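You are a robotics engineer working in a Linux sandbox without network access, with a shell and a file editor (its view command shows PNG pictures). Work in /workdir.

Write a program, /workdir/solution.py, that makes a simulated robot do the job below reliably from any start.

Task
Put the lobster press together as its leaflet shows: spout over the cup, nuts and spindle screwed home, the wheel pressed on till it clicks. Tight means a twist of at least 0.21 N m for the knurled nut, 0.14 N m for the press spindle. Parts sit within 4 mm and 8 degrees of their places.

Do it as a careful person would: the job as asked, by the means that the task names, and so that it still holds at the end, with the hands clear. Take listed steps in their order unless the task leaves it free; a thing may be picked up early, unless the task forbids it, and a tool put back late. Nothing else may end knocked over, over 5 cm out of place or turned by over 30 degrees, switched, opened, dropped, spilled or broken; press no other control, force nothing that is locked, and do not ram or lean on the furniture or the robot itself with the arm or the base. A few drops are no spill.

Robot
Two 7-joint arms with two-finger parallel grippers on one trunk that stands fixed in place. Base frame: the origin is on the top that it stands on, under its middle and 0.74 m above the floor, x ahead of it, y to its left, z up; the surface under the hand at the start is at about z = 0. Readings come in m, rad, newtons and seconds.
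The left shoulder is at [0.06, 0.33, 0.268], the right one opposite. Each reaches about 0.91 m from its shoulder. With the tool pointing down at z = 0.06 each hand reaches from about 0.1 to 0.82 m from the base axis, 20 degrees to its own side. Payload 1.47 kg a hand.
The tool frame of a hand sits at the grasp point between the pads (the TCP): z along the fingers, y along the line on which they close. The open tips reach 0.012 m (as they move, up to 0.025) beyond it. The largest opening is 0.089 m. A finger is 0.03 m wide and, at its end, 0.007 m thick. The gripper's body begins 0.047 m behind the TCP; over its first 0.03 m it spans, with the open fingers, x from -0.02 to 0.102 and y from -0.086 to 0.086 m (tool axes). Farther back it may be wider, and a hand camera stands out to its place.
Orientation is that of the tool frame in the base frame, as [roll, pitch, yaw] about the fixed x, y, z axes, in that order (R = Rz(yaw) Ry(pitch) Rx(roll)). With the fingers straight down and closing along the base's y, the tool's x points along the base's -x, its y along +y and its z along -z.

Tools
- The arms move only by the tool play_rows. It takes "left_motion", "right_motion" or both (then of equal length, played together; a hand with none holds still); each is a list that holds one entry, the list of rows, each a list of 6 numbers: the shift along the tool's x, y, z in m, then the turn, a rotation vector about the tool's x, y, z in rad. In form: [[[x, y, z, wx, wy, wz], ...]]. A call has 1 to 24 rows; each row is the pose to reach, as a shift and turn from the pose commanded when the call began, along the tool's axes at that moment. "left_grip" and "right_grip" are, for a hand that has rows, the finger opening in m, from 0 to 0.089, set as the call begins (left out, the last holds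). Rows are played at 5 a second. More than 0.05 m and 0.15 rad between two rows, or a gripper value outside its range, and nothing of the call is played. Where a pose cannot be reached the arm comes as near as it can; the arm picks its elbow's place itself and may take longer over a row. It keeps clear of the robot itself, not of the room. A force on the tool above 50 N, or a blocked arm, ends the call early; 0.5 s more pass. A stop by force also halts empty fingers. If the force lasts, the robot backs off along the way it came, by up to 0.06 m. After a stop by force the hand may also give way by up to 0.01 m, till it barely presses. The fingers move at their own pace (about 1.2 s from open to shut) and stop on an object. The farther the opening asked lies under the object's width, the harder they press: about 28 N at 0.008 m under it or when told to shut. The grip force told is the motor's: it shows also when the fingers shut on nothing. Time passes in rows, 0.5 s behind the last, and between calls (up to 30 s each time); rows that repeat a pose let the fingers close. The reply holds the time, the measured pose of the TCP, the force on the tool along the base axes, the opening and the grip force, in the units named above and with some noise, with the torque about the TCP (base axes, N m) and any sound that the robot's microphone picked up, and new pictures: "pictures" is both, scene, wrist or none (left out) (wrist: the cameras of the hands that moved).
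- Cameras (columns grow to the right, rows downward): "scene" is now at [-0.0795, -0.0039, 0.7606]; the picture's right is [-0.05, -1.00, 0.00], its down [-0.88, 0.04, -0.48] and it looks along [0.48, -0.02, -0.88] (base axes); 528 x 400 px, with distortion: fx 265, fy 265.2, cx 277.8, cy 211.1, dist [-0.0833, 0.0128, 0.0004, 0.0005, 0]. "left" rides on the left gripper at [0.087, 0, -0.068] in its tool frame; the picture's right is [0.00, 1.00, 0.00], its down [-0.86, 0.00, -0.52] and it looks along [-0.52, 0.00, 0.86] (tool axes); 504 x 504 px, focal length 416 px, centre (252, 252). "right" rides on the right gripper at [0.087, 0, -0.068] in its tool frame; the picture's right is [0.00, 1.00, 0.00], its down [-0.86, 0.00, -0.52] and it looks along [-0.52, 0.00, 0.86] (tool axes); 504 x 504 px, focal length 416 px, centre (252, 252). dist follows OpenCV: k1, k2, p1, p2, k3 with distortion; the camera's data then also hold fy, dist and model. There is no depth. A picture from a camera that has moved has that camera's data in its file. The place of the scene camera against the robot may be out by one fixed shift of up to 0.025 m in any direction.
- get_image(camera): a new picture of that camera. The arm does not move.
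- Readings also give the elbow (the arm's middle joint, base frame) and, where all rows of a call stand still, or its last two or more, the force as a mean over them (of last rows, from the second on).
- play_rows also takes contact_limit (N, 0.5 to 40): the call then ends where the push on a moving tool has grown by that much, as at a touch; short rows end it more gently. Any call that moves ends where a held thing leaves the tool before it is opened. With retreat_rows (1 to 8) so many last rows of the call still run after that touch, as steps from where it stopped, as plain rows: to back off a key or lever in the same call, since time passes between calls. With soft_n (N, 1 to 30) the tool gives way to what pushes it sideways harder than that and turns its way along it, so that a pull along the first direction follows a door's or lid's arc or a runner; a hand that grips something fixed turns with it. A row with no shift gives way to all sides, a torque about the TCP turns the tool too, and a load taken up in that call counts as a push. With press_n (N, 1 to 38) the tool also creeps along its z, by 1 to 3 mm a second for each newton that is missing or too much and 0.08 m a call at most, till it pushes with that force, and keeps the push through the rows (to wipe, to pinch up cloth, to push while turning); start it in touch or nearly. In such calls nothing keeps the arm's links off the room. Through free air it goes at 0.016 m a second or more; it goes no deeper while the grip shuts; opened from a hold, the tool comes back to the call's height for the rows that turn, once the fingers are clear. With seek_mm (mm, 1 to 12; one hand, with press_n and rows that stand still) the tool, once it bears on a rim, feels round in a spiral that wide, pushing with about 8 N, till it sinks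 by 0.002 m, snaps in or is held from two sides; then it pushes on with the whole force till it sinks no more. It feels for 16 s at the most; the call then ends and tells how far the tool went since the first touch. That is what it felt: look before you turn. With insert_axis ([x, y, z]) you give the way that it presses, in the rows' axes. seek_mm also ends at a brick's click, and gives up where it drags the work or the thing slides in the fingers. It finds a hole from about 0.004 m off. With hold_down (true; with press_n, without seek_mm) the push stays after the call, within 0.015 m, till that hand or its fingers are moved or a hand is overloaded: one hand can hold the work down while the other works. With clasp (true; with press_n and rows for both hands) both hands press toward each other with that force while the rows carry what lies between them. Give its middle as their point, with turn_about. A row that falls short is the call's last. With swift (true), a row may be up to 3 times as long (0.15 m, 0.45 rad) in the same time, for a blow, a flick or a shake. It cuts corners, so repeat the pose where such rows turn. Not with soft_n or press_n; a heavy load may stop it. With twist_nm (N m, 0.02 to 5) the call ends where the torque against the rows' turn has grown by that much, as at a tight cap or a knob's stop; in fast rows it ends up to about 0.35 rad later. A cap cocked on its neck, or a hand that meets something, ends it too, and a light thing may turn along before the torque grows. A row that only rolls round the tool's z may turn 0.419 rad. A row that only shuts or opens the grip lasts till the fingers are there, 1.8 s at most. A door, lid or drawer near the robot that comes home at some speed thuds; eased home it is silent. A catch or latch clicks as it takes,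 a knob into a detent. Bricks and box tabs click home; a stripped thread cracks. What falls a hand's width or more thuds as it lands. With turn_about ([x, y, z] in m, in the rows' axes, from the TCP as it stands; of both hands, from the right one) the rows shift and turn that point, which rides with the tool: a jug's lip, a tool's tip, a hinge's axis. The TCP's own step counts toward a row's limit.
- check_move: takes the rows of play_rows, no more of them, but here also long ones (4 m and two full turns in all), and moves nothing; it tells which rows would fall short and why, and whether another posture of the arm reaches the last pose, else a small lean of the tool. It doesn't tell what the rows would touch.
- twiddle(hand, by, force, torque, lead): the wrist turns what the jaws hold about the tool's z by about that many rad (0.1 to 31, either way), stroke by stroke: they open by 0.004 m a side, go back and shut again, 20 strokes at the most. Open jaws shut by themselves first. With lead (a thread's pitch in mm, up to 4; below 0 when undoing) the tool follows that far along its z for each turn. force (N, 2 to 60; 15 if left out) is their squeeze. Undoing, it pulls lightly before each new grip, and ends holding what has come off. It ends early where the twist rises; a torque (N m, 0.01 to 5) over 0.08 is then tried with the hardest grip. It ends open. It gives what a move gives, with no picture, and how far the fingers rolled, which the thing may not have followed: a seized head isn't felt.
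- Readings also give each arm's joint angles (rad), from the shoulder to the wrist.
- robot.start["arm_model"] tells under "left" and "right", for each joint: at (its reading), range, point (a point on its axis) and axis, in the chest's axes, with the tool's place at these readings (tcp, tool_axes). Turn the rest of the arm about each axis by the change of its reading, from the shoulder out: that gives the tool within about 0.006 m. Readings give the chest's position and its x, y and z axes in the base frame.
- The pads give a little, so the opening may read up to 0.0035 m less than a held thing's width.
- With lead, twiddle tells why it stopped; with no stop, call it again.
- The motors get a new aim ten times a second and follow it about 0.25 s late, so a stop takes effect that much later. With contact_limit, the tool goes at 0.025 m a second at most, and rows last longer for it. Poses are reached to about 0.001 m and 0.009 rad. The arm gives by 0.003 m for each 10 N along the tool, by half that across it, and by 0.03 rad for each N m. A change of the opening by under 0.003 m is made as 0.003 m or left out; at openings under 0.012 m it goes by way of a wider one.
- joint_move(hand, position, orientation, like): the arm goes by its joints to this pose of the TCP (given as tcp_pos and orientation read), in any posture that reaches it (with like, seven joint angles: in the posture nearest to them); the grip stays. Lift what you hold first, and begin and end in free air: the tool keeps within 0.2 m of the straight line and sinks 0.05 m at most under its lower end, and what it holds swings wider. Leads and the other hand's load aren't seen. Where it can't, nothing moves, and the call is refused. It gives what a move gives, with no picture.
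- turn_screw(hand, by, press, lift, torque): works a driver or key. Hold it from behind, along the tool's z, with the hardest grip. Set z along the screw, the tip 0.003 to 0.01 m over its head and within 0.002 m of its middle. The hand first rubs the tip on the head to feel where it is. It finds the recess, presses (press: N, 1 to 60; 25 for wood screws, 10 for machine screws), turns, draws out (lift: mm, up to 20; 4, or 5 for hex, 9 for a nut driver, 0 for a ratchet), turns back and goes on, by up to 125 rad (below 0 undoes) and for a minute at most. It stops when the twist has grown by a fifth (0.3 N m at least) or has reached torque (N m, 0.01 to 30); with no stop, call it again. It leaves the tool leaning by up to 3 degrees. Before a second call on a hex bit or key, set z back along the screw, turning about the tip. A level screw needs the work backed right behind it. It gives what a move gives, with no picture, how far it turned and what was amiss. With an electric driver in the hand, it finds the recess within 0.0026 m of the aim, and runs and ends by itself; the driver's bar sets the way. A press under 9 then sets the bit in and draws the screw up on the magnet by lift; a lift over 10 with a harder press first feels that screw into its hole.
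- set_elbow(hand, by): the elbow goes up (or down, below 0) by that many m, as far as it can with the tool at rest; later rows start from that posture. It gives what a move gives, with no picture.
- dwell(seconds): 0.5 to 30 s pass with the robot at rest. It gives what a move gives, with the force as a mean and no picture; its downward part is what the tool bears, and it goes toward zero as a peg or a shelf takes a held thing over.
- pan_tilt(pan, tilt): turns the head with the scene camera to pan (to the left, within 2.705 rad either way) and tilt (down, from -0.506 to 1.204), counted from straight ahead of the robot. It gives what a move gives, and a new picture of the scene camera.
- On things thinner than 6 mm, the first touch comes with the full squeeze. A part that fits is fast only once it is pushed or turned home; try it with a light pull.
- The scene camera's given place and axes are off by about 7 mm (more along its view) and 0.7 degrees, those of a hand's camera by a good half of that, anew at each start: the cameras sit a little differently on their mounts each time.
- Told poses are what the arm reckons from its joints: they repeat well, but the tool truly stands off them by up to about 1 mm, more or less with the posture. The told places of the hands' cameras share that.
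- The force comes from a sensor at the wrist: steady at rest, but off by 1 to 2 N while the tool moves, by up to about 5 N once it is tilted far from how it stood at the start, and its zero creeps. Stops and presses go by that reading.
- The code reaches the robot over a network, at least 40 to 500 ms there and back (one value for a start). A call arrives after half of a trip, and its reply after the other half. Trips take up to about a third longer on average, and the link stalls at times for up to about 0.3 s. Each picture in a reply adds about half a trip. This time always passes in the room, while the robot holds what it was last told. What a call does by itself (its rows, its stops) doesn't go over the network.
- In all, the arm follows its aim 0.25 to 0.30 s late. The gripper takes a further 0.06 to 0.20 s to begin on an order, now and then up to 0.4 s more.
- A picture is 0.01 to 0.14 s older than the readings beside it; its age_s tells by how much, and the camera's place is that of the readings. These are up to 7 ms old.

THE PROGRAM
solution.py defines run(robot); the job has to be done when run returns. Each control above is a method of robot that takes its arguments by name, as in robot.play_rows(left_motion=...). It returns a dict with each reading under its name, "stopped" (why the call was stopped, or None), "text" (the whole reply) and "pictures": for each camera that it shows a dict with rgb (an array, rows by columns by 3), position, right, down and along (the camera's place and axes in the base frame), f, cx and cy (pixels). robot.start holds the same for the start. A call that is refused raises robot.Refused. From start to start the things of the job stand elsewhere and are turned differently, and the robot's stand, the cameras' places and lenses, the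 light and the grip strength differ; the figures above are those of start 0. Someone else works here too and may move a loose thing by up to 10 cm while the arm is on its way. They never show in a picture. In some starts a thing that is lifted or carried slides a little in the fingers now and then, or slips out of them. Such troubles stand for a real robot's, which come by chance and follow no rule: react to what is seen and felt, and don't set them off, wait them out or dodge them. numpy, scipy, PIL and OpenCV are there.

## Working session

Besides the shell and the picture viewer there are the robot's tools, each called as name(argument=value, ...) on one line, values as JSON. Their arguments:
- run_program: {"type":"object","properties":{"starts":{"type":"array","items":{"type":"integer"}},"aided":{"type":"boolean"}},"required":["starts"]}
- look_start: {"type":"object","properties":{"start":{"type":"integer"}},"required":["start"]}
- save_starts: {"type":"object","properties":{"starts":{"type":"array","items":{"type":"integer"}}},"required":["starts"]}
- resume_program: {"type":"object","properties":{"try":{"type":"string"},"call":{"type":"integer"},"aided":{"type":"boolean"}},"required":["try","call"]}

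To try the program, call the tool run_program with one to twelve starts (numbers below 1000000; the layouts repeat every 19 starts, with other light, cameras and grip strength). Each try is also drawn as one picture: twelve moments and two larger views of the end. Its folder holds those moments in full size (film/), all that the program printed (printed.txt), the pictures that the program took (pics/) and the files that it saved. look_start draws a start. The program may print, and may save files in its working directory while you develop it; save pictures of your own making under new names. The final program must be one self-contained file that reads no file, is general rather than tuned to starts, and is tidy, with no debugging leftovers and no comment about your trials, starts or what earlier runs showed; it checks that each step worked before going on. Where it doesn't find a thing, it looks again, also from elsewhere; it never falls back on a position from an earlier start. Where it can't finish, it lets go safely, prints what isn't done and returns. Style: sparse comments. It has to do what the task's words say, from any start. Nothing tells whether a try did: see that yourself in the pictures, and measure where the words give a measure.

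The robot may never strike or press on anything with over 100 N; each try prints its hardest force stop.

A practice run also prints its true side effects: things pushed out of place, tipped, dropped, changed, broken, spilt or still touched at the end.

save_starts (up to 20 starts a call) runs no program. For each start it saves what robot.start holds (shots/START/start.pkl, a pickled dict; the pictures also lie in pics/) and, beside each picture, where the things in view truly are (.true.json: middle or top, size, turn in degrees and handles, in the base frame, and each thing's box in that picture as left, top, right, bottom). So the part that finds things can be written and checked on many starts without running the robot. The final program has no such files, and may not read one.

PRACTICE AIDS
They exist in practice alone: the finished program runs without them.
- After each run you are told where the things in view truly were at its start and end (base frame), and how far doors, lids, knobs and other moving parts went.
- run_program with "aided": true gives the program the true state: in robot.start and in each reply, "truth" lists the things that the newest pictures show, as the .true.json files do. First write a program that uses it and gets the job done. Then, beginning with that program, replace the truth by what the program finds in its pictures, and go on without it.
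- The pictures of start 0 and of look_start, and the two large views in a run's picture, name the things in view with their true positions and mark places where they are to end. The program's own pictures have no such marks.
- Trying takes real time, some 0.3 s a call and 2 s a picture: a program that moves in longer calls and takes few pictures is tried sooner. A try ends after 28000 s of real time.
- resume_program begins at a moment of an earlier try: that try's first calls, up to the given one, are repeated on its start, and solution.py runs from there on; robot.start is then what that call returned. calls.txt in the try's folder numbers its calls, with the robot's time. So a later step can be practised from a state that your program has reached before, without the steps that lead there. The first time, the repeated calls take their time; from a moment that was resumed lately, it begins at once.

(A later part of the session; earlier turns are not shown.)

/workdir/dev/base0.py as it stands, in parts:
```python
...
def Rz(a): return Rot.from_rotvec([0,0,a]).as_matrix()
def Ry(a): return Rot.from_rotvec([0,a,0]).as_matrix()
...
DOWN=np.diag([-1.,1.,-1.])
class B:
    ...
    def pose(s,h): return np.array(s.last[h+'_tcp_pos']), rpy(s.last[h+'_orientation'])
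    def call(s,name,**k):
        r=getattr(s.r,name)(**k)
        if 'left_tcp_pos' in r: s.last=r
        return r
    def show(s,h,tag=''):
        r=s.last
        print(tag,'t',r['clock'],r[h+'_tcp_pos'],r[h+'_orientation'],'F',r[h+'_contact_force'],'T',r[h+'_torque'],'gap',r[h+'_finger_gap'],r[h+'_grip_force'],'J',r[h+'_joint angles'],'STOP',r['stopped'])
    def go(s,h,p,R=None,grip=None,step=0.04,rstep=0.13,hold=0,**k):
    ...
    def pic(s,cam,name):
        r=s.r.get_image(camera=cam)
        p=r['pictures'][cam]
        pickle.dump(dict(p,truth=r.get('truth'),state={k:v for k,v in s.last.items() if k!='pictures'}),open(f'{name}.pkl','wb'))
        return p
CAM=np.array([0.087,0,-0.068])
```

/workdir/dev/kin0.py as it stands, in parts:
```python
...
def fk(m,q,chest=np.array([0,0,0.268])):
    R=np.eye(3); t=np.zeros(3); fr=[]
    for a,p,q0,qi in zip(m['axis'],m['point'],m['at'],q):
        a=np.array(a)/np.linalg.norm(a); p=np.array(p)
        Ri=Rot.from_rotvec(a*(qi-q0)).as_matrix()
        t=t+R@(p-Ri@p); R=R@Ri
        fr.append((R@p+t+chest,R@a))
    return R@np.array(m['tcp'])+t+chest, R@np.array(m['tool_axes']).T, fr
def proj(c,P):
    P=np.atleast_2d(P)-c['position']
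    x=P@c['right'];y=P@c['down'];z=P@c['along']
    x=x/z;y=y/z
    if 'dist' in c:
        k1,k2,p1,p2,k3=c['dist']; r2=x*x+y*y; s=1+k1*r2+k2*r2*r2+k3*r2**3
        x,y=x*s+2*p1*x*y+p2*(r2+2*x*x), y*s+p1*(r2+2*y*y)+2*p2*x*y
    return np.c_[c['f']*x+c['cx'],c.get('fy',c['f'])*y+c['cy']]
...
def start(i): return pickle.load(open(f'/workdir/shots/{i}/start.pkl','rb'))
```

View /workdir/tmp/a.png

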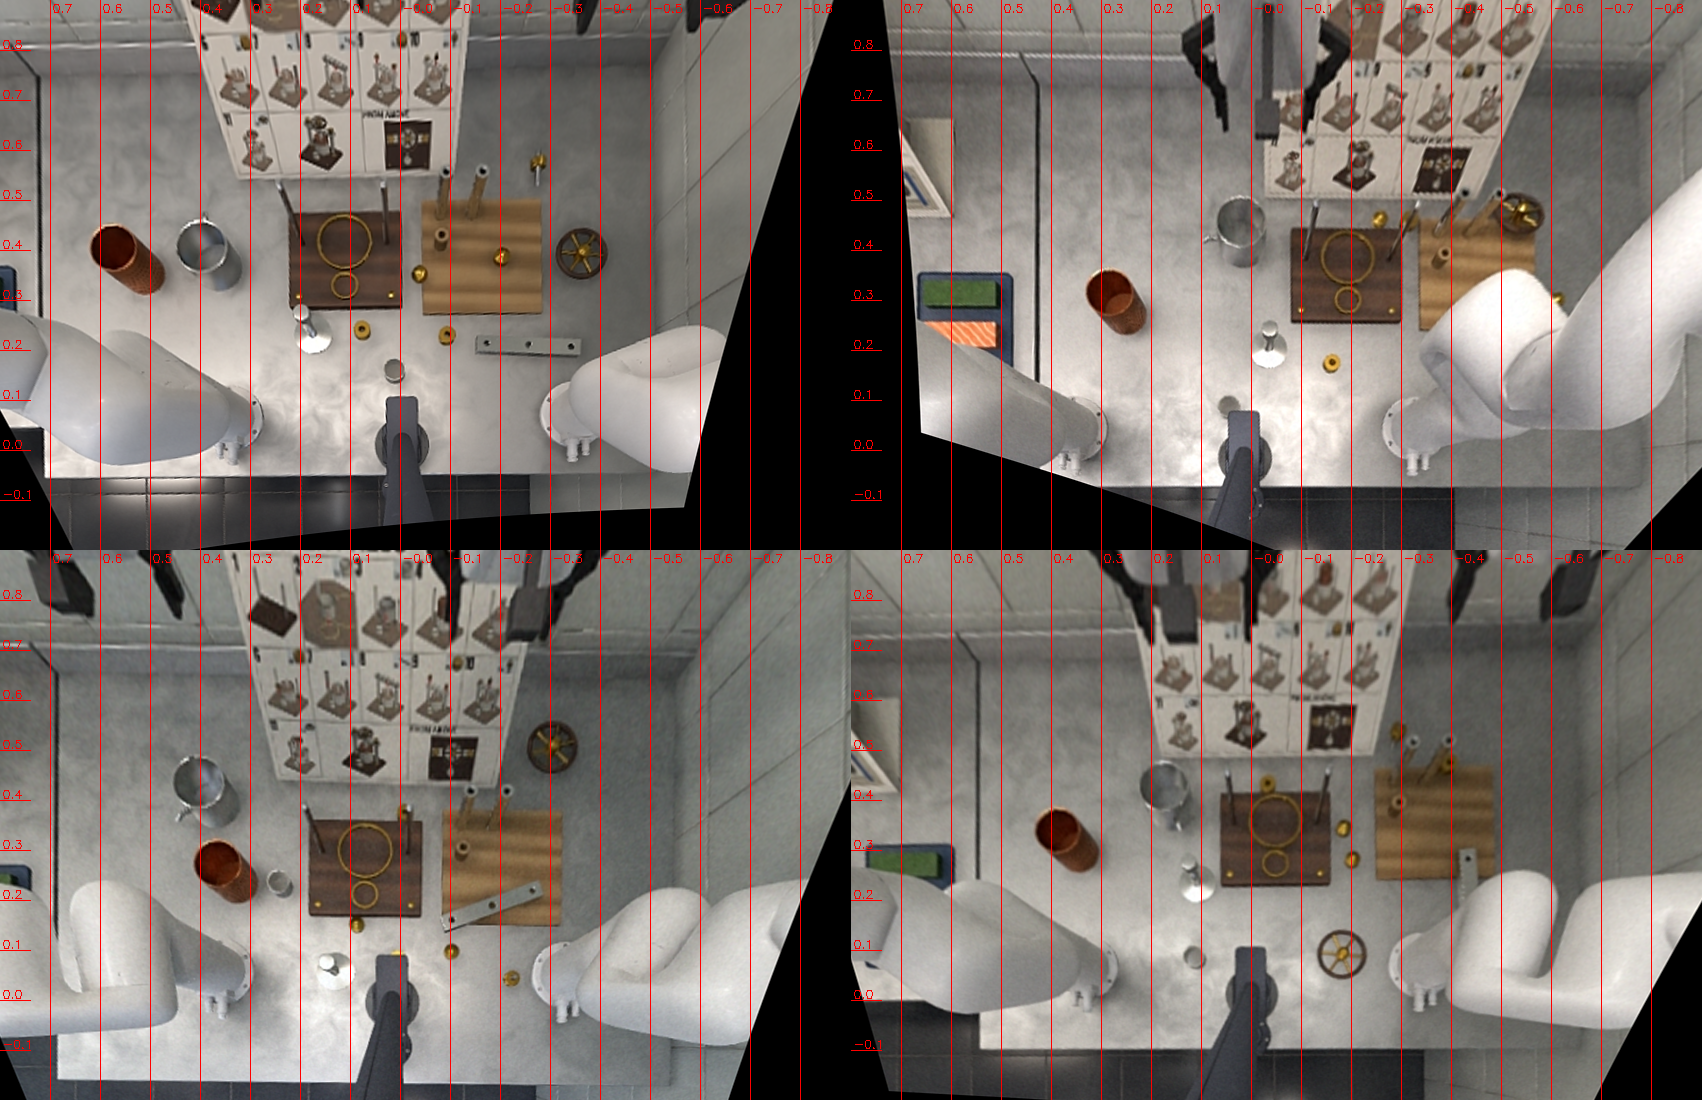

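```bash
cd /workdir; cat dev/base0.py > solution.py; cat >> solution.py <<'E'

def run(robot):
    b=B(robot)
    b.go('right',[0.35,-0.18,0.30],DOWN)
    R=Rz(-math.pi/2)@Ry(-1.0)@DOWN
    c=np.array([0.35,0.17,0.36])
    b.go('left',[0.35,0.2,0.40],Rz(-math.pi/2)@DOWN)
    b.go('left',c-R@CAM,R); b.show('left')
    k=0
    for yaw,gaps in [(0,[0.089]),(-math.pi/2,[0.089,0.06,0.032,0.0]),(-math.pi/4,[0.032])]:
        for g in gaps:
            b.go('right',[0.35,-0.15,0.30],Rz(yaw)@DOWN,grip=g,hold=6); b.show('right')
            b.pic('left',f'g{k}'); b.pic('right',f'own{k}'); k+=1
    b.go('right',[0.35,-0.02,0.33],Rz(-math.pi/2)@DOWN,grip=0.032,hold=4); b.pic('left',f'g{k}'); k+=1
    b.go('right',[0.35,-0.02,0.33],DOWN,grip=0.032,hold=4); b.pic('left',f'g{k}'); k+=1
    b.go('right',[0.35,-0.2,0.33],DOWN,grip=0.089)
    b.go('left',[0.45,0.3,0.35],DOWN)
    b.go('left',[0.45,0.46,0.2],DOWN)
    for g in [0.089,0.07,0.05,0.032,0.02,0.0]:
        b.go('left',[0.45,0.46,0.035],DOWN,grip=g,hold=6)
        r=b.go('left',[0.45,0.46,0.0],DOWN,step=0.002,contact_limit=2); b.show('left',f'probe {g}')
    print(r['text'])
    b.go('left',[0.45,0.46,0.1],DOWN,grip=0.089)
    for d in [0.0003,0.0003,0.0003,0.0003,-0.0003,-0.0003,-0.0003,0.001,0.001,-0.002,0,0,0.02,-0.02,0.02,-0.02]:
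        b.call('play_rows',left_motion=[[[d,0,0,0,0,0]]]); r=b.last; print(d,r['left_tcp_pos'],r['left_orientation'])
    r=robot.check_move(left_motion=[[[0.3,-0.4,0,0,0,0]]]); print(r)
    r=robot.check_move(left_motion=[[[0.1,0,0,0,0,0]]]); print(r)
    r=b.call('set_elbow',hand='left',by=-0.05); print(r['text'])
    r=b.call('joint_move',hand='left',position=[0.4,0.3,0.3],orientation=[3.1416,0,2.0]); print(r['text'])
E
```

```text
(no output)
```

run_program(starts=[16])

```text
start 16: the program ran to its end; ended at 101 s after 61 calls; force stops 0; side effects: none; picture: runs/005_start16/film.png
truly, at the start (base frame, m): juice pot middle [0.365, 0.155, 0.033], turned -70.0 degrees; strainer basket middle [0.292, 0.348, 0.041], turned -56.0 degrees; press ram middle [0.226, 0.108, 0.049], turned -165.0 degrees; sauce cup middle [0.076, 0.111, 0.016], turned -125.0 degrees; column foot middle [0.416, -0.032, 0.009], turned -5.0 degrees; fluted column middle [0.419, -0.278, 0.058], turned -89.0 degrees; column foot middle [0.445, -0.38, 0.017], turned -96.0 degrees; fluted column middle [0.42, -0.338, 0.058], turned -89.0 degrees; press bridge middle [0.179, -0.42, 0.014], turned 6.0 degrees; knurled nut middle [0.329, -0.181, 0.013], turned 24.0 degrees; knurled nut middle [0.267, -0.197, 0.013], turned -111.0 degrees; press spindle middle [0.497, -0.279, 0.029], turned 100.0 degrees; hand wheel middle [0.082, -0.176, 0.014], turned 83.0 degrees; parts board middle [0.34, -0.359, 0.019], turned -89.0 degrees; lobster press leaflet middle [0.573, -0.031, 0.133], turned -90.0 degrees
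truly, at the end (base frame, m): juice pot middle [0.365, 0.155, 0.033], turned -70.0 degrees; strainer basket middle [0.292, 0.348, 0.041], turned -56.0 degrees; press ram middle [0.226, 0.108, 0.049], turned -165.0 degrees; sauce cup middle [0.076, 0.111, 0.016], turned -125.0 degrees; column foot middle [0.416, -0.032, 0.009], turned -5.0 degrees; fluted column middle [0.419, -0.278, 0.058], turned -89.0 degrees; column foot middle [0.445, -0.38, 0.017], turned -96.0 degrees; fluted column middle [0.42, -0.338, 0.058], turned -89.0 degrees; press bridge middle [0.179, -0.42, 0.014], turned 6.0 degrees; knurled nut middle [0.329, -0.181, 0.013], turned 24.0 degrees; knurled nut middle [0.267, -0.197, 0.013], turned -111.0 degrees; press spindle middle [0.497, -0.279, 0.029], turned 100.0 degrees; hand wheel middle [0.082, -0.176, 0.014], turned 83.0 degrees; parts board middle [0.34, -0.359, 0.019], turned -89.0 degrees; lobster press leaflet middle [0.573, -0.031, 0.133], turned -90.0 degrees
3 [0.45, 0.4605, 0.1] [-3.135, -0.001, 3.14]
0.0003 [0.4488, 0.4607, 0.1001] [-3.135, -0.001, 3.14]
0.0003 [0.4488, 0.4606, 0.1001] [-3.135, -0.001, 3.14]
-0.0003 [0.4488, 0.4606, 0.1001] [-3.135, -0.001, 3.14]
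-0.0003 [0.4488, 0.4606, 0.1001] [-3.135, -0.001, 3.14]
-0.0003 [0.45, 0.4603, 0.1001] [-3.135, -0.001, 3.14]
0.001 [0.449, 0.4604, 0.1] [-3.135, -0.001, 3.14]
0.001 [0.4478, 0.4605, 0.1001] [-3.135, -0.001, 3.14]
-0.002 [0.4493, 0.4605, 0.1001] [-3.135, -0.001, 3.14]
0 [0.4492, 0.4606, 0.1001] [-3.135, -0.001, 3.14]
0 [0.4492, 0.4606, 0.1001] [-3.135, -0.001, 3.14]
0.02 [0.4298, 0.4609, 0.0999] [-3.134, 0.0, 3.14]
-0.02 [0.45, 0.4604, 0.0999] [-3.135, -0.003, 3.14]
0.02 [0.4298, 0.4605, 0.0997] [-3.135, 0.0, 3.14]
-0.02 [0.4497, 0.4605, 0.0997] [-3.135, -0.002, 3.14]
{'stopped': None, 'text': 'every row is in reach', 'every row is in reach': '', 'pictures': {}}
{'stopped': None, 'text': 'every row is in reach', 'every row is in reach': '', 'pictures': {}}
clock: 94.9
left_tcp_pos: [0.4498, 0.4602, 0.0999]
left_orientation: [-3.135, 0.0, 3.14]
left_contact_force: [-0.3, 0.0, 0.0]
left_torque: [-0.01, -0.05, 0.0]
left_finger_gap: 0.0889
left_grip_force: 0.1
left_joint angles: [1.457, -1.735, -1.29, 2.3, -1.501, 1.885, -2.538]
left_elbow: [0.0771, 0.625, 0.2339]
right_tcp_pos: [0.3505, -0.2, 0.3301]
right_orientation: [-3.138, -0.002, -3.136]
right_contact_force: [0.1, -0.1, 0.3]
right_torque: [0.03, 0.01, -0.01]
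right_finger_gap: 0.0886
right_grip_force: 0.1
right_joint angles: [1.171, -0.663, -0.529, 2.236, -0.318, 1.506, -2.386]
right_elbow: [0.028, -0.4741, 0.527]
chest position: [-0.0001, -0.0, 0.2679]
chest axes: [[1.0, 0.0, 0.0], [0.0, 1.0, 0.0], [0.0, 0.0, 1.0]]
head pan, tilt: [-0.117, 1.133]
clock: 101.1
left_tcp_pos: [0.3998, 0.3001, 0.2999]
left_orientation: [-3.136, 0.0, 1.998]
left_contact_force: [-0.3, -0.2, 0.1]
left_torque: [0.03, -0.06, 0.01]
left_finger_gap: 0.0889
left_grip_force: 0.0
left_joint angles: [0.23, -0.471, -0.117, 2.278, -0.052, 1.337, 2.138]
left_elbow: [-0.023, 0.356, 0.553]
right_tcp_pos: [0.3505, -0.2, 0.3301]
right_orientation: [-3.138, -0.002, -3.136]
right_contact_force: [-0.1, 0.0, 0.1]
right_torque: [0.01, -0.02, -0.02]
right_finger_gap: 0.0886
right_grip_force: 0.0
right_joint angles: [1.171, -0.663, -0.529, 2.236, -0.318, 1.506, -2.386]
right_elbow: [0.0279, -0.4732, 0.5273]
chest position: [-0.0001, -0.0, 0.2679]
chest axes: [[1.0, 0.0, 0.0], [0.0, 1.0, 0.0], [0.0, 0.0, 1.0]]
head pan, tilt: [-0.117, 1.133]
```

```bash
cd /workdir; head -42 runs/005_start16/printed.txt | cut -c1-230 | grep -v '^right_\|^chest'; cat > tmp/g.py <<'E'
import pickle, cv2, numpy as np
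d='runs/005_start16/'
ims=[cv2.rotate(pickle.load(open(d+f'g{k}.pkl','rb'))['rgb'][:,:,::-1].copy(),cv2.ROTATE_180) for k in range(8)]
cv2.imwrite('tmp/a.png',np.vstack([np.hstack(ims[:4]),np.hstack(ims[4:])]))
ims=[pickle.load(open(d+f'own{k}.pkl','rb'))['rgb'][:,:,::-1].copy() for k in range(1,5)]
cv2.imwrite('tmp/b.png',np.hstack(ims))
E
python3 tmp/g.py
```

```text
 t 8.7 [0.3492, 0.0801, 0.3973] [-3.139, 0.88, 1.569] F [0.2, -0.3, -0.4] T [-0.01, 0.02, 0.01] gap 0.0889 0.1 J [2.543, -2.018, -0.518, 2.323, -1.234, 1.747, -3.063] STOP None
 t 10.9 [0.3499, -0.1497, 0.2998] [3.14, -0.002, -3.141] F [0.3, -0.2, 0.2] T [0.03, 0.04, 0.0] gap 0.0889 0.0 J [1.407, -0.623, -0.651, 2.264, -0.363, 1.41, -2.227] STOP None
 t 16.3 [0.3498, -0.1502, 0.3004] [3.138, 0.003, 1.569] F [-0.1, -0.5, 0.0] T [0.09, -0.02, -0.01] gap 0.0889 0.1 J [1.031, -0.515, -0.377, 2.278, -0.19, 1.351, -0.827] STOP None
 t 19.4 [0.3498, -0.1502, 0.3003] [3.138, 0.003, 1.569] F [0.2, -0.3, 0.1] T [0.07, 0.02, -0.01] gap 0.0598 0.0 J [1.031, -0.515, -0.377, 2.278, -0.19, 1.351, -0.827] STOP None
 t 22.4 [0.3501, -0.1494, 0.2993] [-3.138, -0.007, 1.569] F [0.2, -0.1, -0.2] T [0.03, 0.02, 0.0] gap 0.0318 0.2 J [1.033, -0.511, -0.384, 2.278, -0.182, 1.347, -0.834] STOP None
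 t 25.4 [0.3507, -0.1503, 0.3002] [-3.142, 0.003, 1.574] F [0.0, 0.2, -0.2] T [-0.02, 0.0, -0.01] gap 0.0 22.9 J [1.031, -0.51, -0.38, 2.272, -0.188, 1.353, -0.836] STOP None
 t 29.6 [0.3497, -0.1503, 0.2999] [-3.142, 0.002, 2.358] F [0.1, 0.0, 0.0] T [0.01, 0.01, -0.01] gap 0.0318 0.0 J [1.206, -0.555, -0.51, 2.272, -0.267, 1.372, -1.541] STOP None
probe 0.089 t 52.5 [0.4508, 0.46, 0.0121] [-3.141, -0.003, -3.14] F [-0.5, -0.1, 0.6] T [0.01, -0.06, 0.01] gap 0.0889 0.4 J [1.395, -1.686, -1.56, 2.335, -1.646, 1.662, -2.557] STOP stopped in row 14 (left hand): the force on the
probe 0.07 t 57.6 [0.4502, 0.46, 0.0186] [-3.14, 0.005, -3.14] F [-0.3, -0.1, 0.5] T [0.0, -0.05, 0.01] gap 0.07 0.0 J [1.386, -1.681, -1.545, 2.344, -1.634, 1.66, -2.555] STOP stopped in row 10 (left hand): the force on the tool 
probe 0.05 t 62.2 [0.4505, 0.4601, 0.0226] [3.141, -0.004, 3.134] F [-0.5, -0.2, 0.5] T [0.04, -0.03, 0.01] gap 0.05 0.0 J [1.395, -1.66, -1.538, 2.337, -1.611, 1.658, -2.562] STOP stopped in row 8 (left hand): the force on the to
probe 0.032 t 66.6 [0.4497, 0.4602, 0.0247] [-3.141, 0.005, -3.139] F [-0.5, -0.3, 0.7] T [0.02, -0.04, 0.01] gap 0.0318 0.1 J [1.386, -1.649, -1.538, 2.346, -1.607, 1.646, -2.553] STOP stopped in row 7 (left hand): the force on t
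probe 0.02 t 71.1 [0.4502, 0.4598, 0.025] [-3.141, -0.003, -3.14] F [-0.1, -0.4, 0.5] T [0.05, -0.03, 0.0] gap 0.0199 0.1 J [1.395, -1.637, -1.538, 2.337, -1.593, 1.644, -2.552] STOP stopped in row 7 (left hand): the force on the 
probe 0.0 t 75.6 [0.45, 0.4599, 0.0243] [3.135, 0.005, -3.14] F [0.0, -0.4, 0.5] T [0.04, -0.04, 0.0] gap 0.0 22.8 J [1.389, -1.628, -1.545, 2.346, -1.602, 1.628, -2.548] STOP stopped in row 8 (left hand): the force on the tool ch
clock: 75.6
left_tcp_pos: [0.45, 0.4599, 0.0243]
left_orientation: [3.135, 0.005, -3.14]
left_contact_force: [0.0, -0.4, 0.5]
left_torque: [0.04, -0.04, 0.0]
left_finger_gap: 0.0
left_grip_force: 22.8
left_joint angles: [1.389, -1.628, -1.545, 2.346, -1.602, 1.628, -2.548]
left_elbow: [0.0591, 0.627, 0.2532]
left joints allow a turn about the tool's z of: [0.349, -5.585]
head pan, tilt: [-0.117, 1.133]
stopped in row 8 (left hand): the force on the tool changed by as much as was asked; the commanded pose now lies on the row's line, as far along as the tool got
0.0003 [0.45, 0.4605, 0.1] [-3.135, -0.001, 3.14]
0.0003 [0.45, 0.4605, 0.1] [-3.135, -0.001, 3.14]
0.0003 [0.4488, 0.4607, 0.1001] [-3.135, -0.001, 3.14]
0.0003 [0.4488, 0.4606, 0.1001] [-3.135, -0.001, 3.14]
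-0.0003 [0.4488, 0.4606, 0.1001] [-3.135, -0.001, 3.14]
-0.0003 [0.4488, 0.4606, 0.1001] [-3.135, -0.001, 3.14]
-0.0003 [0.45, 0.4603, 0.1001] [-3.135, -0.001, 3.14]
```

View /workdir/tmp/a.png

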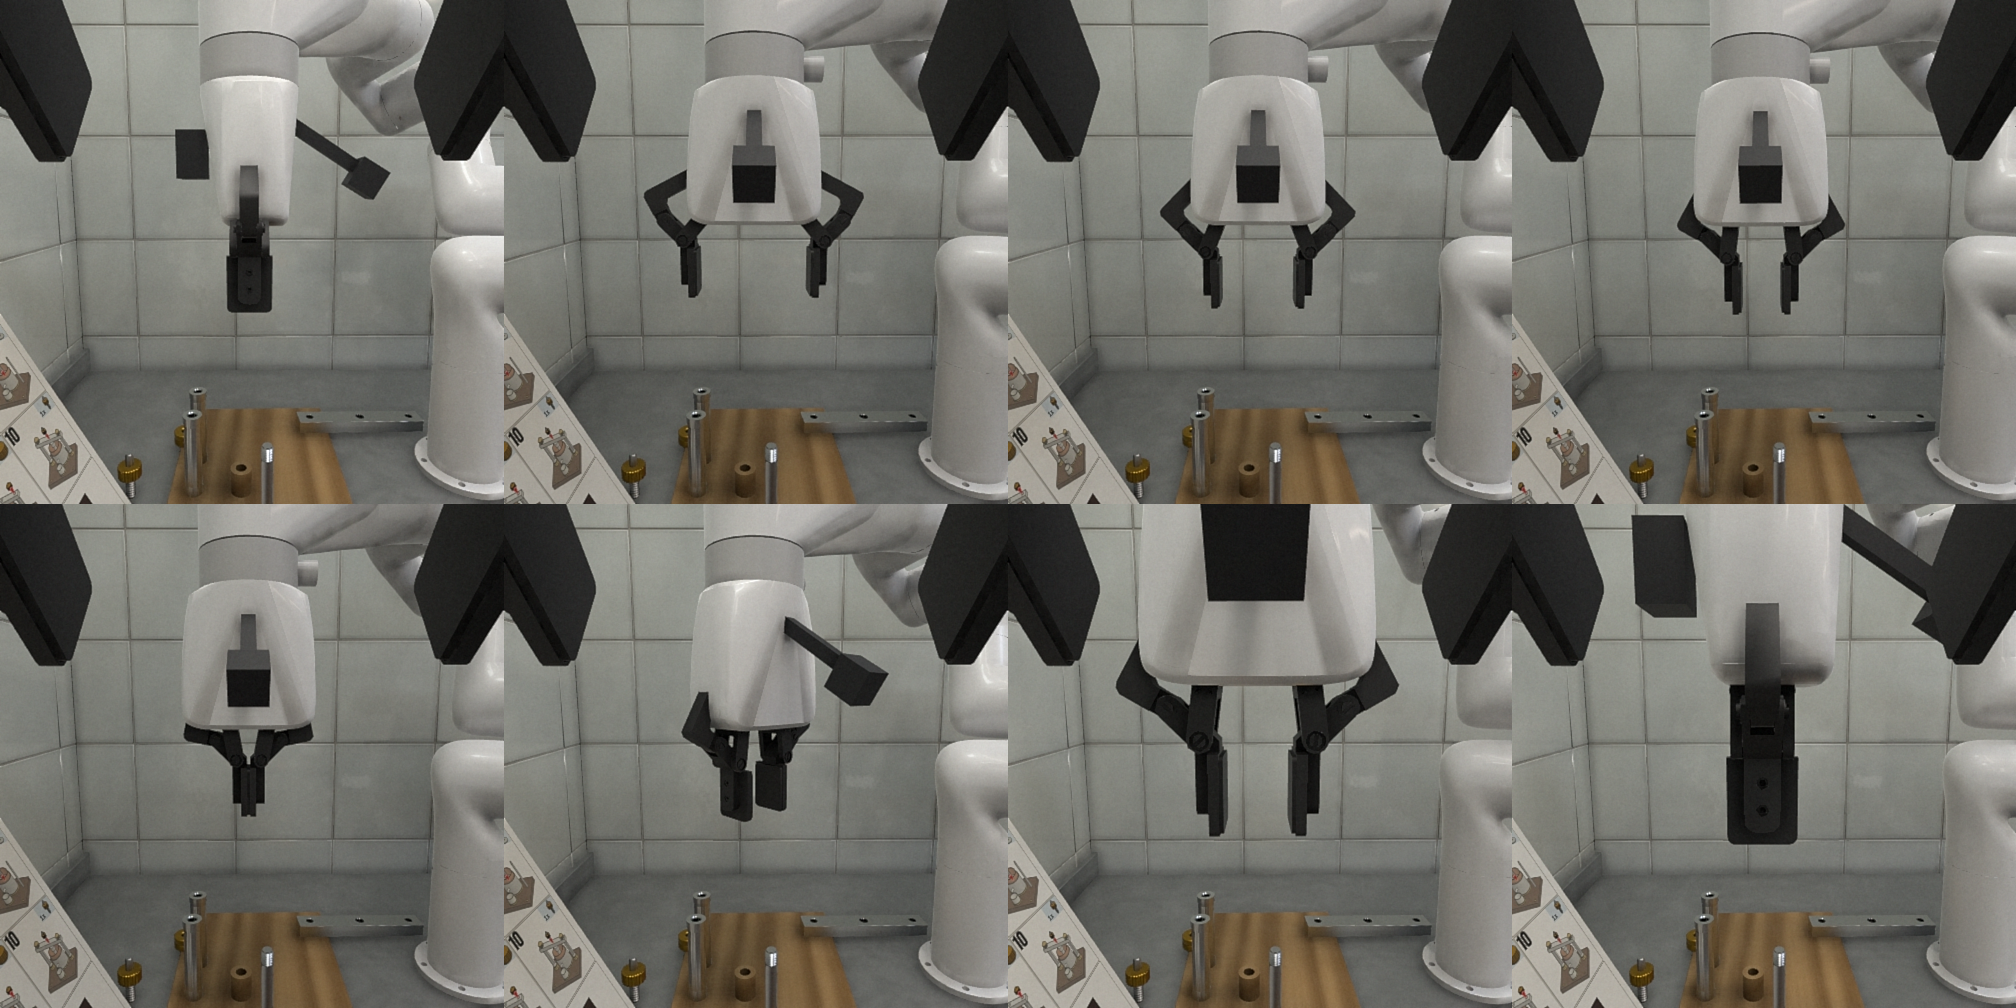

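View /workdir/tmp/b.png

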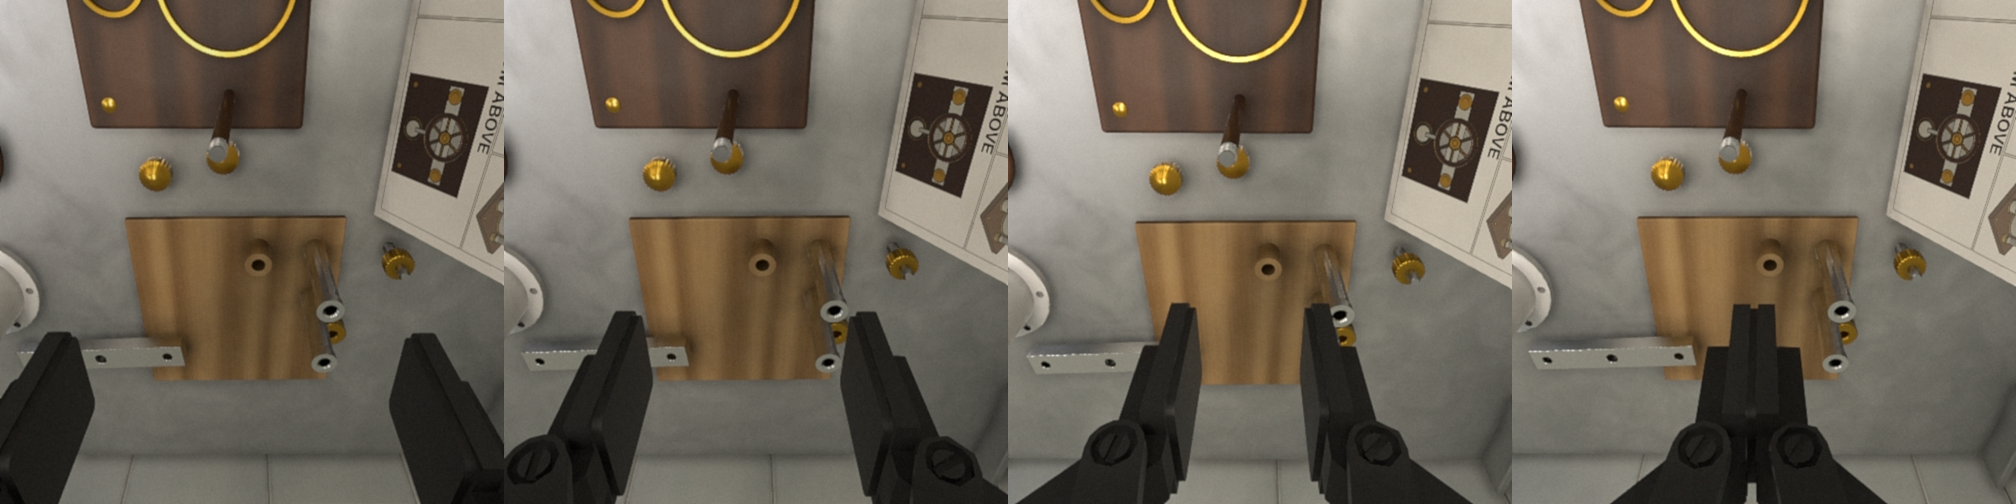

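```bash
cd /workdir; cat > tmp/g.py <<'E'
import sys; sys.path.insert(0,'dev')
from kin0 import *
d='runs/005_start16/'
out=[]
for k,ax in [(0,0),(1,1),(3,1),(4,1),(7,0),(6,1)]:
    c=pickle.load(open(d+f'g{k}.pkl','rb')); s=c['state']
    p=np.array(s['right_tcp_pos']); R=Rot.from_euler('xyz',s['right_orientation']).as_matrix()
    res=0.0004
    Z,A=np.meshgrid(np.arange(-0.2,0.04,res),np.arange(-0.12,0.12,res),indexing='ij')
    P=p+Z.reshape(-1,1)*R[:,2]+A.reshape(-1,1)*R[:,ax]
    uv=proj(c,P).reshape(*Z.shape,2).astype(np.float32)-0.5
    im=cv2.remap(c['rgb'][:,:,::-1].copy(),uv[...,0],uv[...,1],cv2.INTER_CUBIC)
    im=(255*(im/255.)**0.6).astype(np.uint8)
    for a in np.arange(-0.12,0.12,0.02):
        u=int(round((a+0.12)/res)); cv2.line(im,(u,0),(u,600),(0,0,255),1); cv2.putText(im,f'{a*1000:.0f}',(u+2,12),0,0.4,(255,0,0))
    for z in np.arange(-0.2,0.04,0.02):
        v=int(round((z+0.2)/res)); cv2.line(im,(0,v),(600,v),(0,0,255),1); cv2.putText(im,f'{z*1000:.0f}',(2,v-2),0,0.4,(255,0,0))
    out.append(im)
cv2.imwrite('tmp/a.png',np.vstack([np.hstack(out[:3]),np.hstack(out[3:])]))
E
python3 tmp/g.py
```

```text
(no output)
```

View /workdir/tmp/a.png

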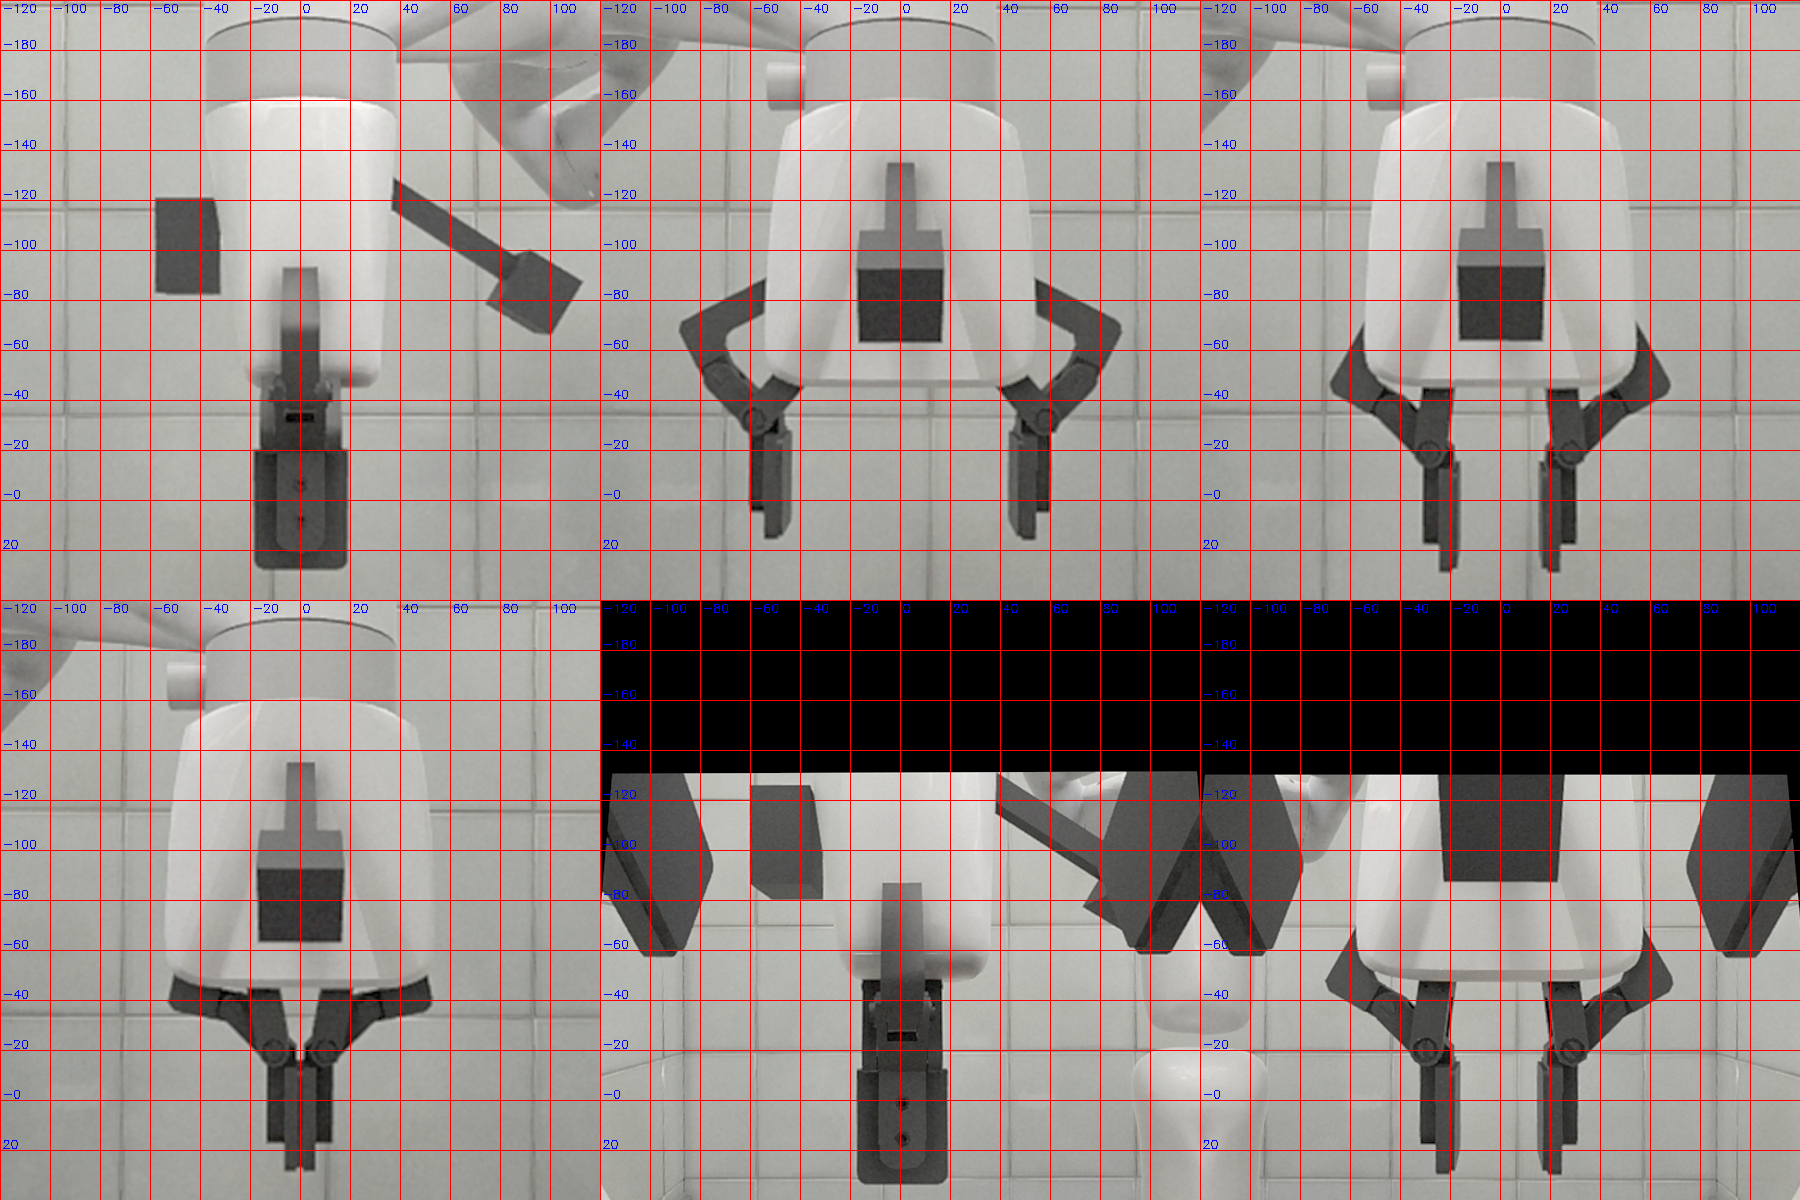

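```bash
cd /workdir; cat dev/base0.py > solution.py; cat >> solution.py <<'E'

def jm(b,h,p,R,like=None):
    k={} if like is None else dict(like=like)
    r=b.call('joint_move',hand=h,position=list(map(float,p)),orientation=list(map(float,Rot.from_matrix(R).as_euler('xyz'))),**k); b.show(h); return r

def run(robot):
    b=B(robot)
    b.go('left',[0.40,0.2,0.40],DOWN)
    b.go('right',[0.42,-0.33,0.35],Rz(0.5)@DOWN)
    R=Rz(-math.pi/2-0.15)@Ry(-1.0)@DOWN
    c=np.array([0.35,0.40,0.45])
    b.go('left',[0.38,0.3,0.45],Rz(-math.pi/2)@DOWN)
    b.go('left',c-R@CAM,R); b.show('left')
    k=0
    for a in (0,-0.8,0.8):
        p=np.array([0.06+0.36*math.cos(a),-0.33+0.36*math.sin(a),0.35])
        jm(b,'right',p,Rz(a+0.5)@DOWN,[a,-0.3,0,2,0,1.4,2.64])
        b.pic('left',f'a{k}'); k+=1
        robot.pan_tilt(pan=-1.0,tilt=0.6); b.pic('scene',f'a{k}'); k+=1
    a=-0.8
    p=np.array([0.06+0.36*math.cos(a),-0.33+0.36*math.sin(a),0.35])
    jm(b,'right',p,Rz(a+0.5)@DOWN,[a,-0.3,0,2,0,1.4,2.64])
    R=Rz(-math.pi/2-0.9)@Ry(-0.9)@DOWN
    c=np.array([0.45,0.30,0.35])
    b.go('left',c-R@CAM,R); b.show('left'); b.pic('left',f'a{k}'); k+=1
    R=Rz(-math.pi/2-0.3)@Ry(-0.9)@DOWN
    c=np.array([0.2,0.36,0.3])
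    print(robot.check_move(right_motion=[[[0.9,0,0,0,0,0]]])['text'])
    p0,R0=b.pose('right')
    for tgt in ([0.047,-0.22,0.04],[0.1,0.0,0.03],[0.06,-0.12,0.03],[0.14,0.0,0.03]):
        for yaw in (0,1.57,3.14,-1.57):
            d=R0.T@(np.array(tgt)-p0); w=Rot.from_matrix(R0.T@Rz(yaw)@DOWN).as_rotvec()
            print(tgt,yaw,robot.check_move(right_motion=[[list(map(float,np.r_[d,w]))]])['text'])
E
```

```text
(no output)
```

run_program(starts=[2])

```text
start 2: the program ran to its end; ended at 34 s after 36 calls; force stops 0; side effects: none; picture: runs/006_start2/film.png
truly, at the start (base frame, m): juice pot middle [0.419, 0.02, 0.033], turned -164.0 degrees; strainer basket middle [0.285, 0.235, 0.041], turned -96.0 degrees; press ram middle [0.217, -0.044, 0.049], turned 152.0 degrees; sauce cup middle [0.099, 0.031, 0.016], turned 161.0 degrees; column foot middle [0.468, -0.321, 0.009], turned -98.0 degrees; fluted column middle [0.446, -0.378, 0.058], turned -90.0 degrees; column foot middle [0.187, -0.168, 0.009], turned 0.0 degrees; fluted column middle [0.446, -0.438, 0.058], turned -90.0 degrees; knurled nut middle [0.47, -0.263, 0.013], turned 177.0 degrees; knurled nut middle [0.313, -0.612, 0.013], turned 172.0 degrees; hand wheel middle [0.483, -0.536, 0.02], turned 165.0 degrees; lobster press leaflet middle [0.611, -0.247, 0.133], turned -90.0 degrees; parts board middle [0.366, -0.458, 0.019], turned -90.0 degrees
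truly, at the end (base frame, m): juice pot middle [0.419, 0.02, 0.033], turned -164.0 degrees; press ram middle [0.217, -0.044, 0.049], turned 152.0 degrees; column foot middle [0.468, -0.321, 0.009], turned -98.0 degrees; fluted column middle [0.446, -0.378, 0.058], turned -90.0 degrees; column foot middle [0.187, -0.168, 0.009], turned 0.0 degrees; fluted column middle [0.446, -0.438, 0.058], turned -90.0 degrees; press bridge middle [0.184, -0.489, 0.014], turned -152.0 degrees; knurled nut middle [0.47, -0.263, 0.013], turned 177.0 degrees; knurled nut middle [0.313, -0.612, 0.013], turned 172.0 degrees; press spindle middle [0.188, -0.383, 0.029], turned 29.0 degrees; hand wheel middle [0.483, -0.536, 0.02], turned 165.0 degrees; parts board middle [0.366, -0.458, 0.019], turned -90.0 degrees
 short by 0.346 m and 1.78 rad; no clear posture reaches the last pose from here)
[0.047, -0.22, 0.04] -1.57 right hand would fall short: row 1 (row 1: the arm would meet the robot's body; short by 0.321 m and 0.75 rad; no clear posture reaches the last pose from here; it does with the tool turned by [-0.192, -0.192, 0.0] rad about the base axes)
[0.1, 0.0, 0.03] 0 right hand would fall short: row 1 (row 1: the arm would meet the robot's body; short by 0.427 m and 0.175 rad; no clear posture reaches the last pose from here; it does with the tool turned by [-0.192, 0.192, 0.0] rad about the base axes)
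[0.1, 0.0, 0.03] 1.57 right hand would fall short: row 1 (row 1: the arm would meet the robot's body; short by 0.386 m and 1.03 rad; no clear posture reaches the last pose from here)
[0.1, 0.0, 0.03] 3.14 right hand would fall short: row 1 (row 1: the arm would meet the robot's body; short by 0.457 m and 1.85 rad; another posture of the arm reaches the last pose)
[0.1, 0.0, 0.03] -1.57 right hand would fall short: row 1 (row 1: the arm would meet the robot's body; short by 0.454 m and 0.82 rad; no clear posture reaches the last pose from here)
[0.06, -0.12, 0.03] 0 right hand would fall short: row 1 (row 1: the arm would meet the robot's body; short by 0.367 m and 0.175 rad; another posture of the arm reaches the last pose)
[0.06, -0.12, 0.03] 1.57 right hand would fall short: row 1 (row 1: the arm would meet the robot's body; short by 0.307 m and 0.925 rad; another posture of the arm reaches the last pose)
[0.06, -0.12, 0.03] 3.14 right hand would fall short: row 1 (row 1: the arm would meet the robot's body; short by 0.404 m and 1.85 rad; another posture of the arm reaches the last pose)
[0.06, -0.12, 0.03] -1.57 right hand would fall short: row 1 (row 1: the arm would meet the robot's body; short by 0.382 m and 0.785 rad; another posture of the arm reaches the last pose)
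[0.14, 0.0, 0.03] 0 right hand would fall short: row 1 (row 1: the arm would meet the robot's body; short by 0.406 m and 0.175 rad; another posture of the arm reaches the last pose)
[0.14, 0.0, 0.03] 1.57 every row is in reach
[0.14, 0.0, 0.03] 3.14 right hand would fall short: row 1 (row 1: the arm would meet the robot's body; short by 0.444 m and 1.833 rad; another posture of the arm reaches the last pose)
[0.14, 0.0, 0.03] -1.57 right hand would fall short: row 1 (row 1: the arm would meet the robot's body; short by 0.441 m and 0.82 rad; another posture of the arm reaches the last pose)
```

```bash
cd /workdir; head -9 runs/006_start2/printed.txt | cut -c1-300; cat > tmp/g.py <<'E'
import sys; sys.path.insert(0,'dev')
from kin0 import *
d='runs/006_start2/'
m=start(2)['arm_model']['right']
out=[]
for k in (0,2,4,6):
    c=pickle.load(open(d+f'a{k}.pkl','rb')); s=c['state']
    q=s['right_joint angles']; p,R,fr=fk(m,q)
    im=c['rgb'][:,:,::-1].copy()
    im=cv2.resize(im,None,fx=1.8,fy=1.8,interpolation=cv2.INTER_CUBIC)
    pts=np.array([[0.06,-0.33,0]]+[f[0] for f in fr]+[p])
    uv=(proj(c,pts)*1.8).astype(int)
    cv2.polylines(im,[uv],False,(0,0,255),1)
    for j in (1,3,5):
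        uv=(proj(c,[fr[j][0],fr[j][0]+0.1*fr[j][1]])*1.8).astype(int); cv2.polylines(im,[uv],False,(0,255,0),2)
        uv=(proj(c,[fr[j][0],fr[j][0]-0.1*fr[j][1]])*1.8).astype(int); cv2.polylines(im,[uv],False,(255,0,0),2)
    if k==6:
        for z in np.arange(0,0.8,0.1):
            uv=(proj(c,[[-0.1,0,z],[0,0,z],[0.1,0,z]])*1.8).astype(int); cv2.polylines(im,[uv],False,(0,255,255),1); cv2.circle(im,tuple(uv[1]),3,(0,0,255),-1)
    out.append(cv2.rotate(im,cv2.ROTATE_180))
cv2.imwrite('tmp/a.png',np.vstack([np.hstack(out[:2]),np.hstack(out[2:])]))
E
python3 tmp/g.py
```

```text
 t 10.3 [0.334, 0.2977, 0.4865] [3.14, 1.0, 1.424] F [-0.3, 0.4, -0.7] T [-0.14, -0.01, 0.04] gap 0.0888 0.0 J [2.705, -1.913, 0.148, 1.894, -0.894, 2.265, -3.06] STOP None
 t 11.9 [0.42, -0.3303, 0.3501] [-3.142, 0.004, -2.644] F [-0.1, 0.0, 0.0] T [0.0, -0.03, 0.01] gap 0.0888 0.1 J [-0.096, -0.401, 0.073, 2.082, 0.03, 1.456, 2.613] STOP None
 t 16.5 [0.3099, -0.5888, 0.35] [-3.141, 0.0, 2.842] F [0.1, 0.1, 0.2] T [0.0, -0.03, -0.01] gap 0.0888 0.1 J [-0.894, -0.4, 0.072, 2.082, 0.028, 1.457, 2.611] STOP None
 t 21.5 [0.3104, -0.0715, 0.3498] [-3.142, 0.002, -1.843] F [0.0, 0.0, 0.0] T [0.0, -0.01, 0.01] gap 0.0888 0.0 J [0.745, -0.401, 0.044, 2.084, 0.017, 1.456, 2.628] STOP None
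 t 26.7 [0.3105, -0.5884, 0.3505] [3.14, -0.003, 2.841] F [0.0, 0.1, 0.0] T [-0.01, -0.01, 0.02] gap 0.0888 0.0 J [-0.897, -0.394, 0.077, 2.075, 0.028, 1.464, 2.613] STOP None
 t 28.1 [0.3449, 0.272, 0.4437] [3.131, 0.963, 1.117] F [-0.5, 0.2, -0.2] T [-0.05, -0.02, 0.06] gap 0.0888 0.0 J [3.058, -1.934, 0.323, 1.799, -0.888, 2.508, -3.06] STOP None
every row is in reach
[0.047, -0.22, 0.04] 0 right hand would fall short: row 1 (row 1: the arm would meet the robot's body; short by 0.303 m and 0.157 rad; no clear posture reaches the last pose from here)
[0.047, -0.22, 0.04] 1.57 right hand would fall short: row 1 (row 1: the arm would meet the robot's body; short by 0.281 m and 0.942 rad; no clear posture reaches the last pose from here)
```

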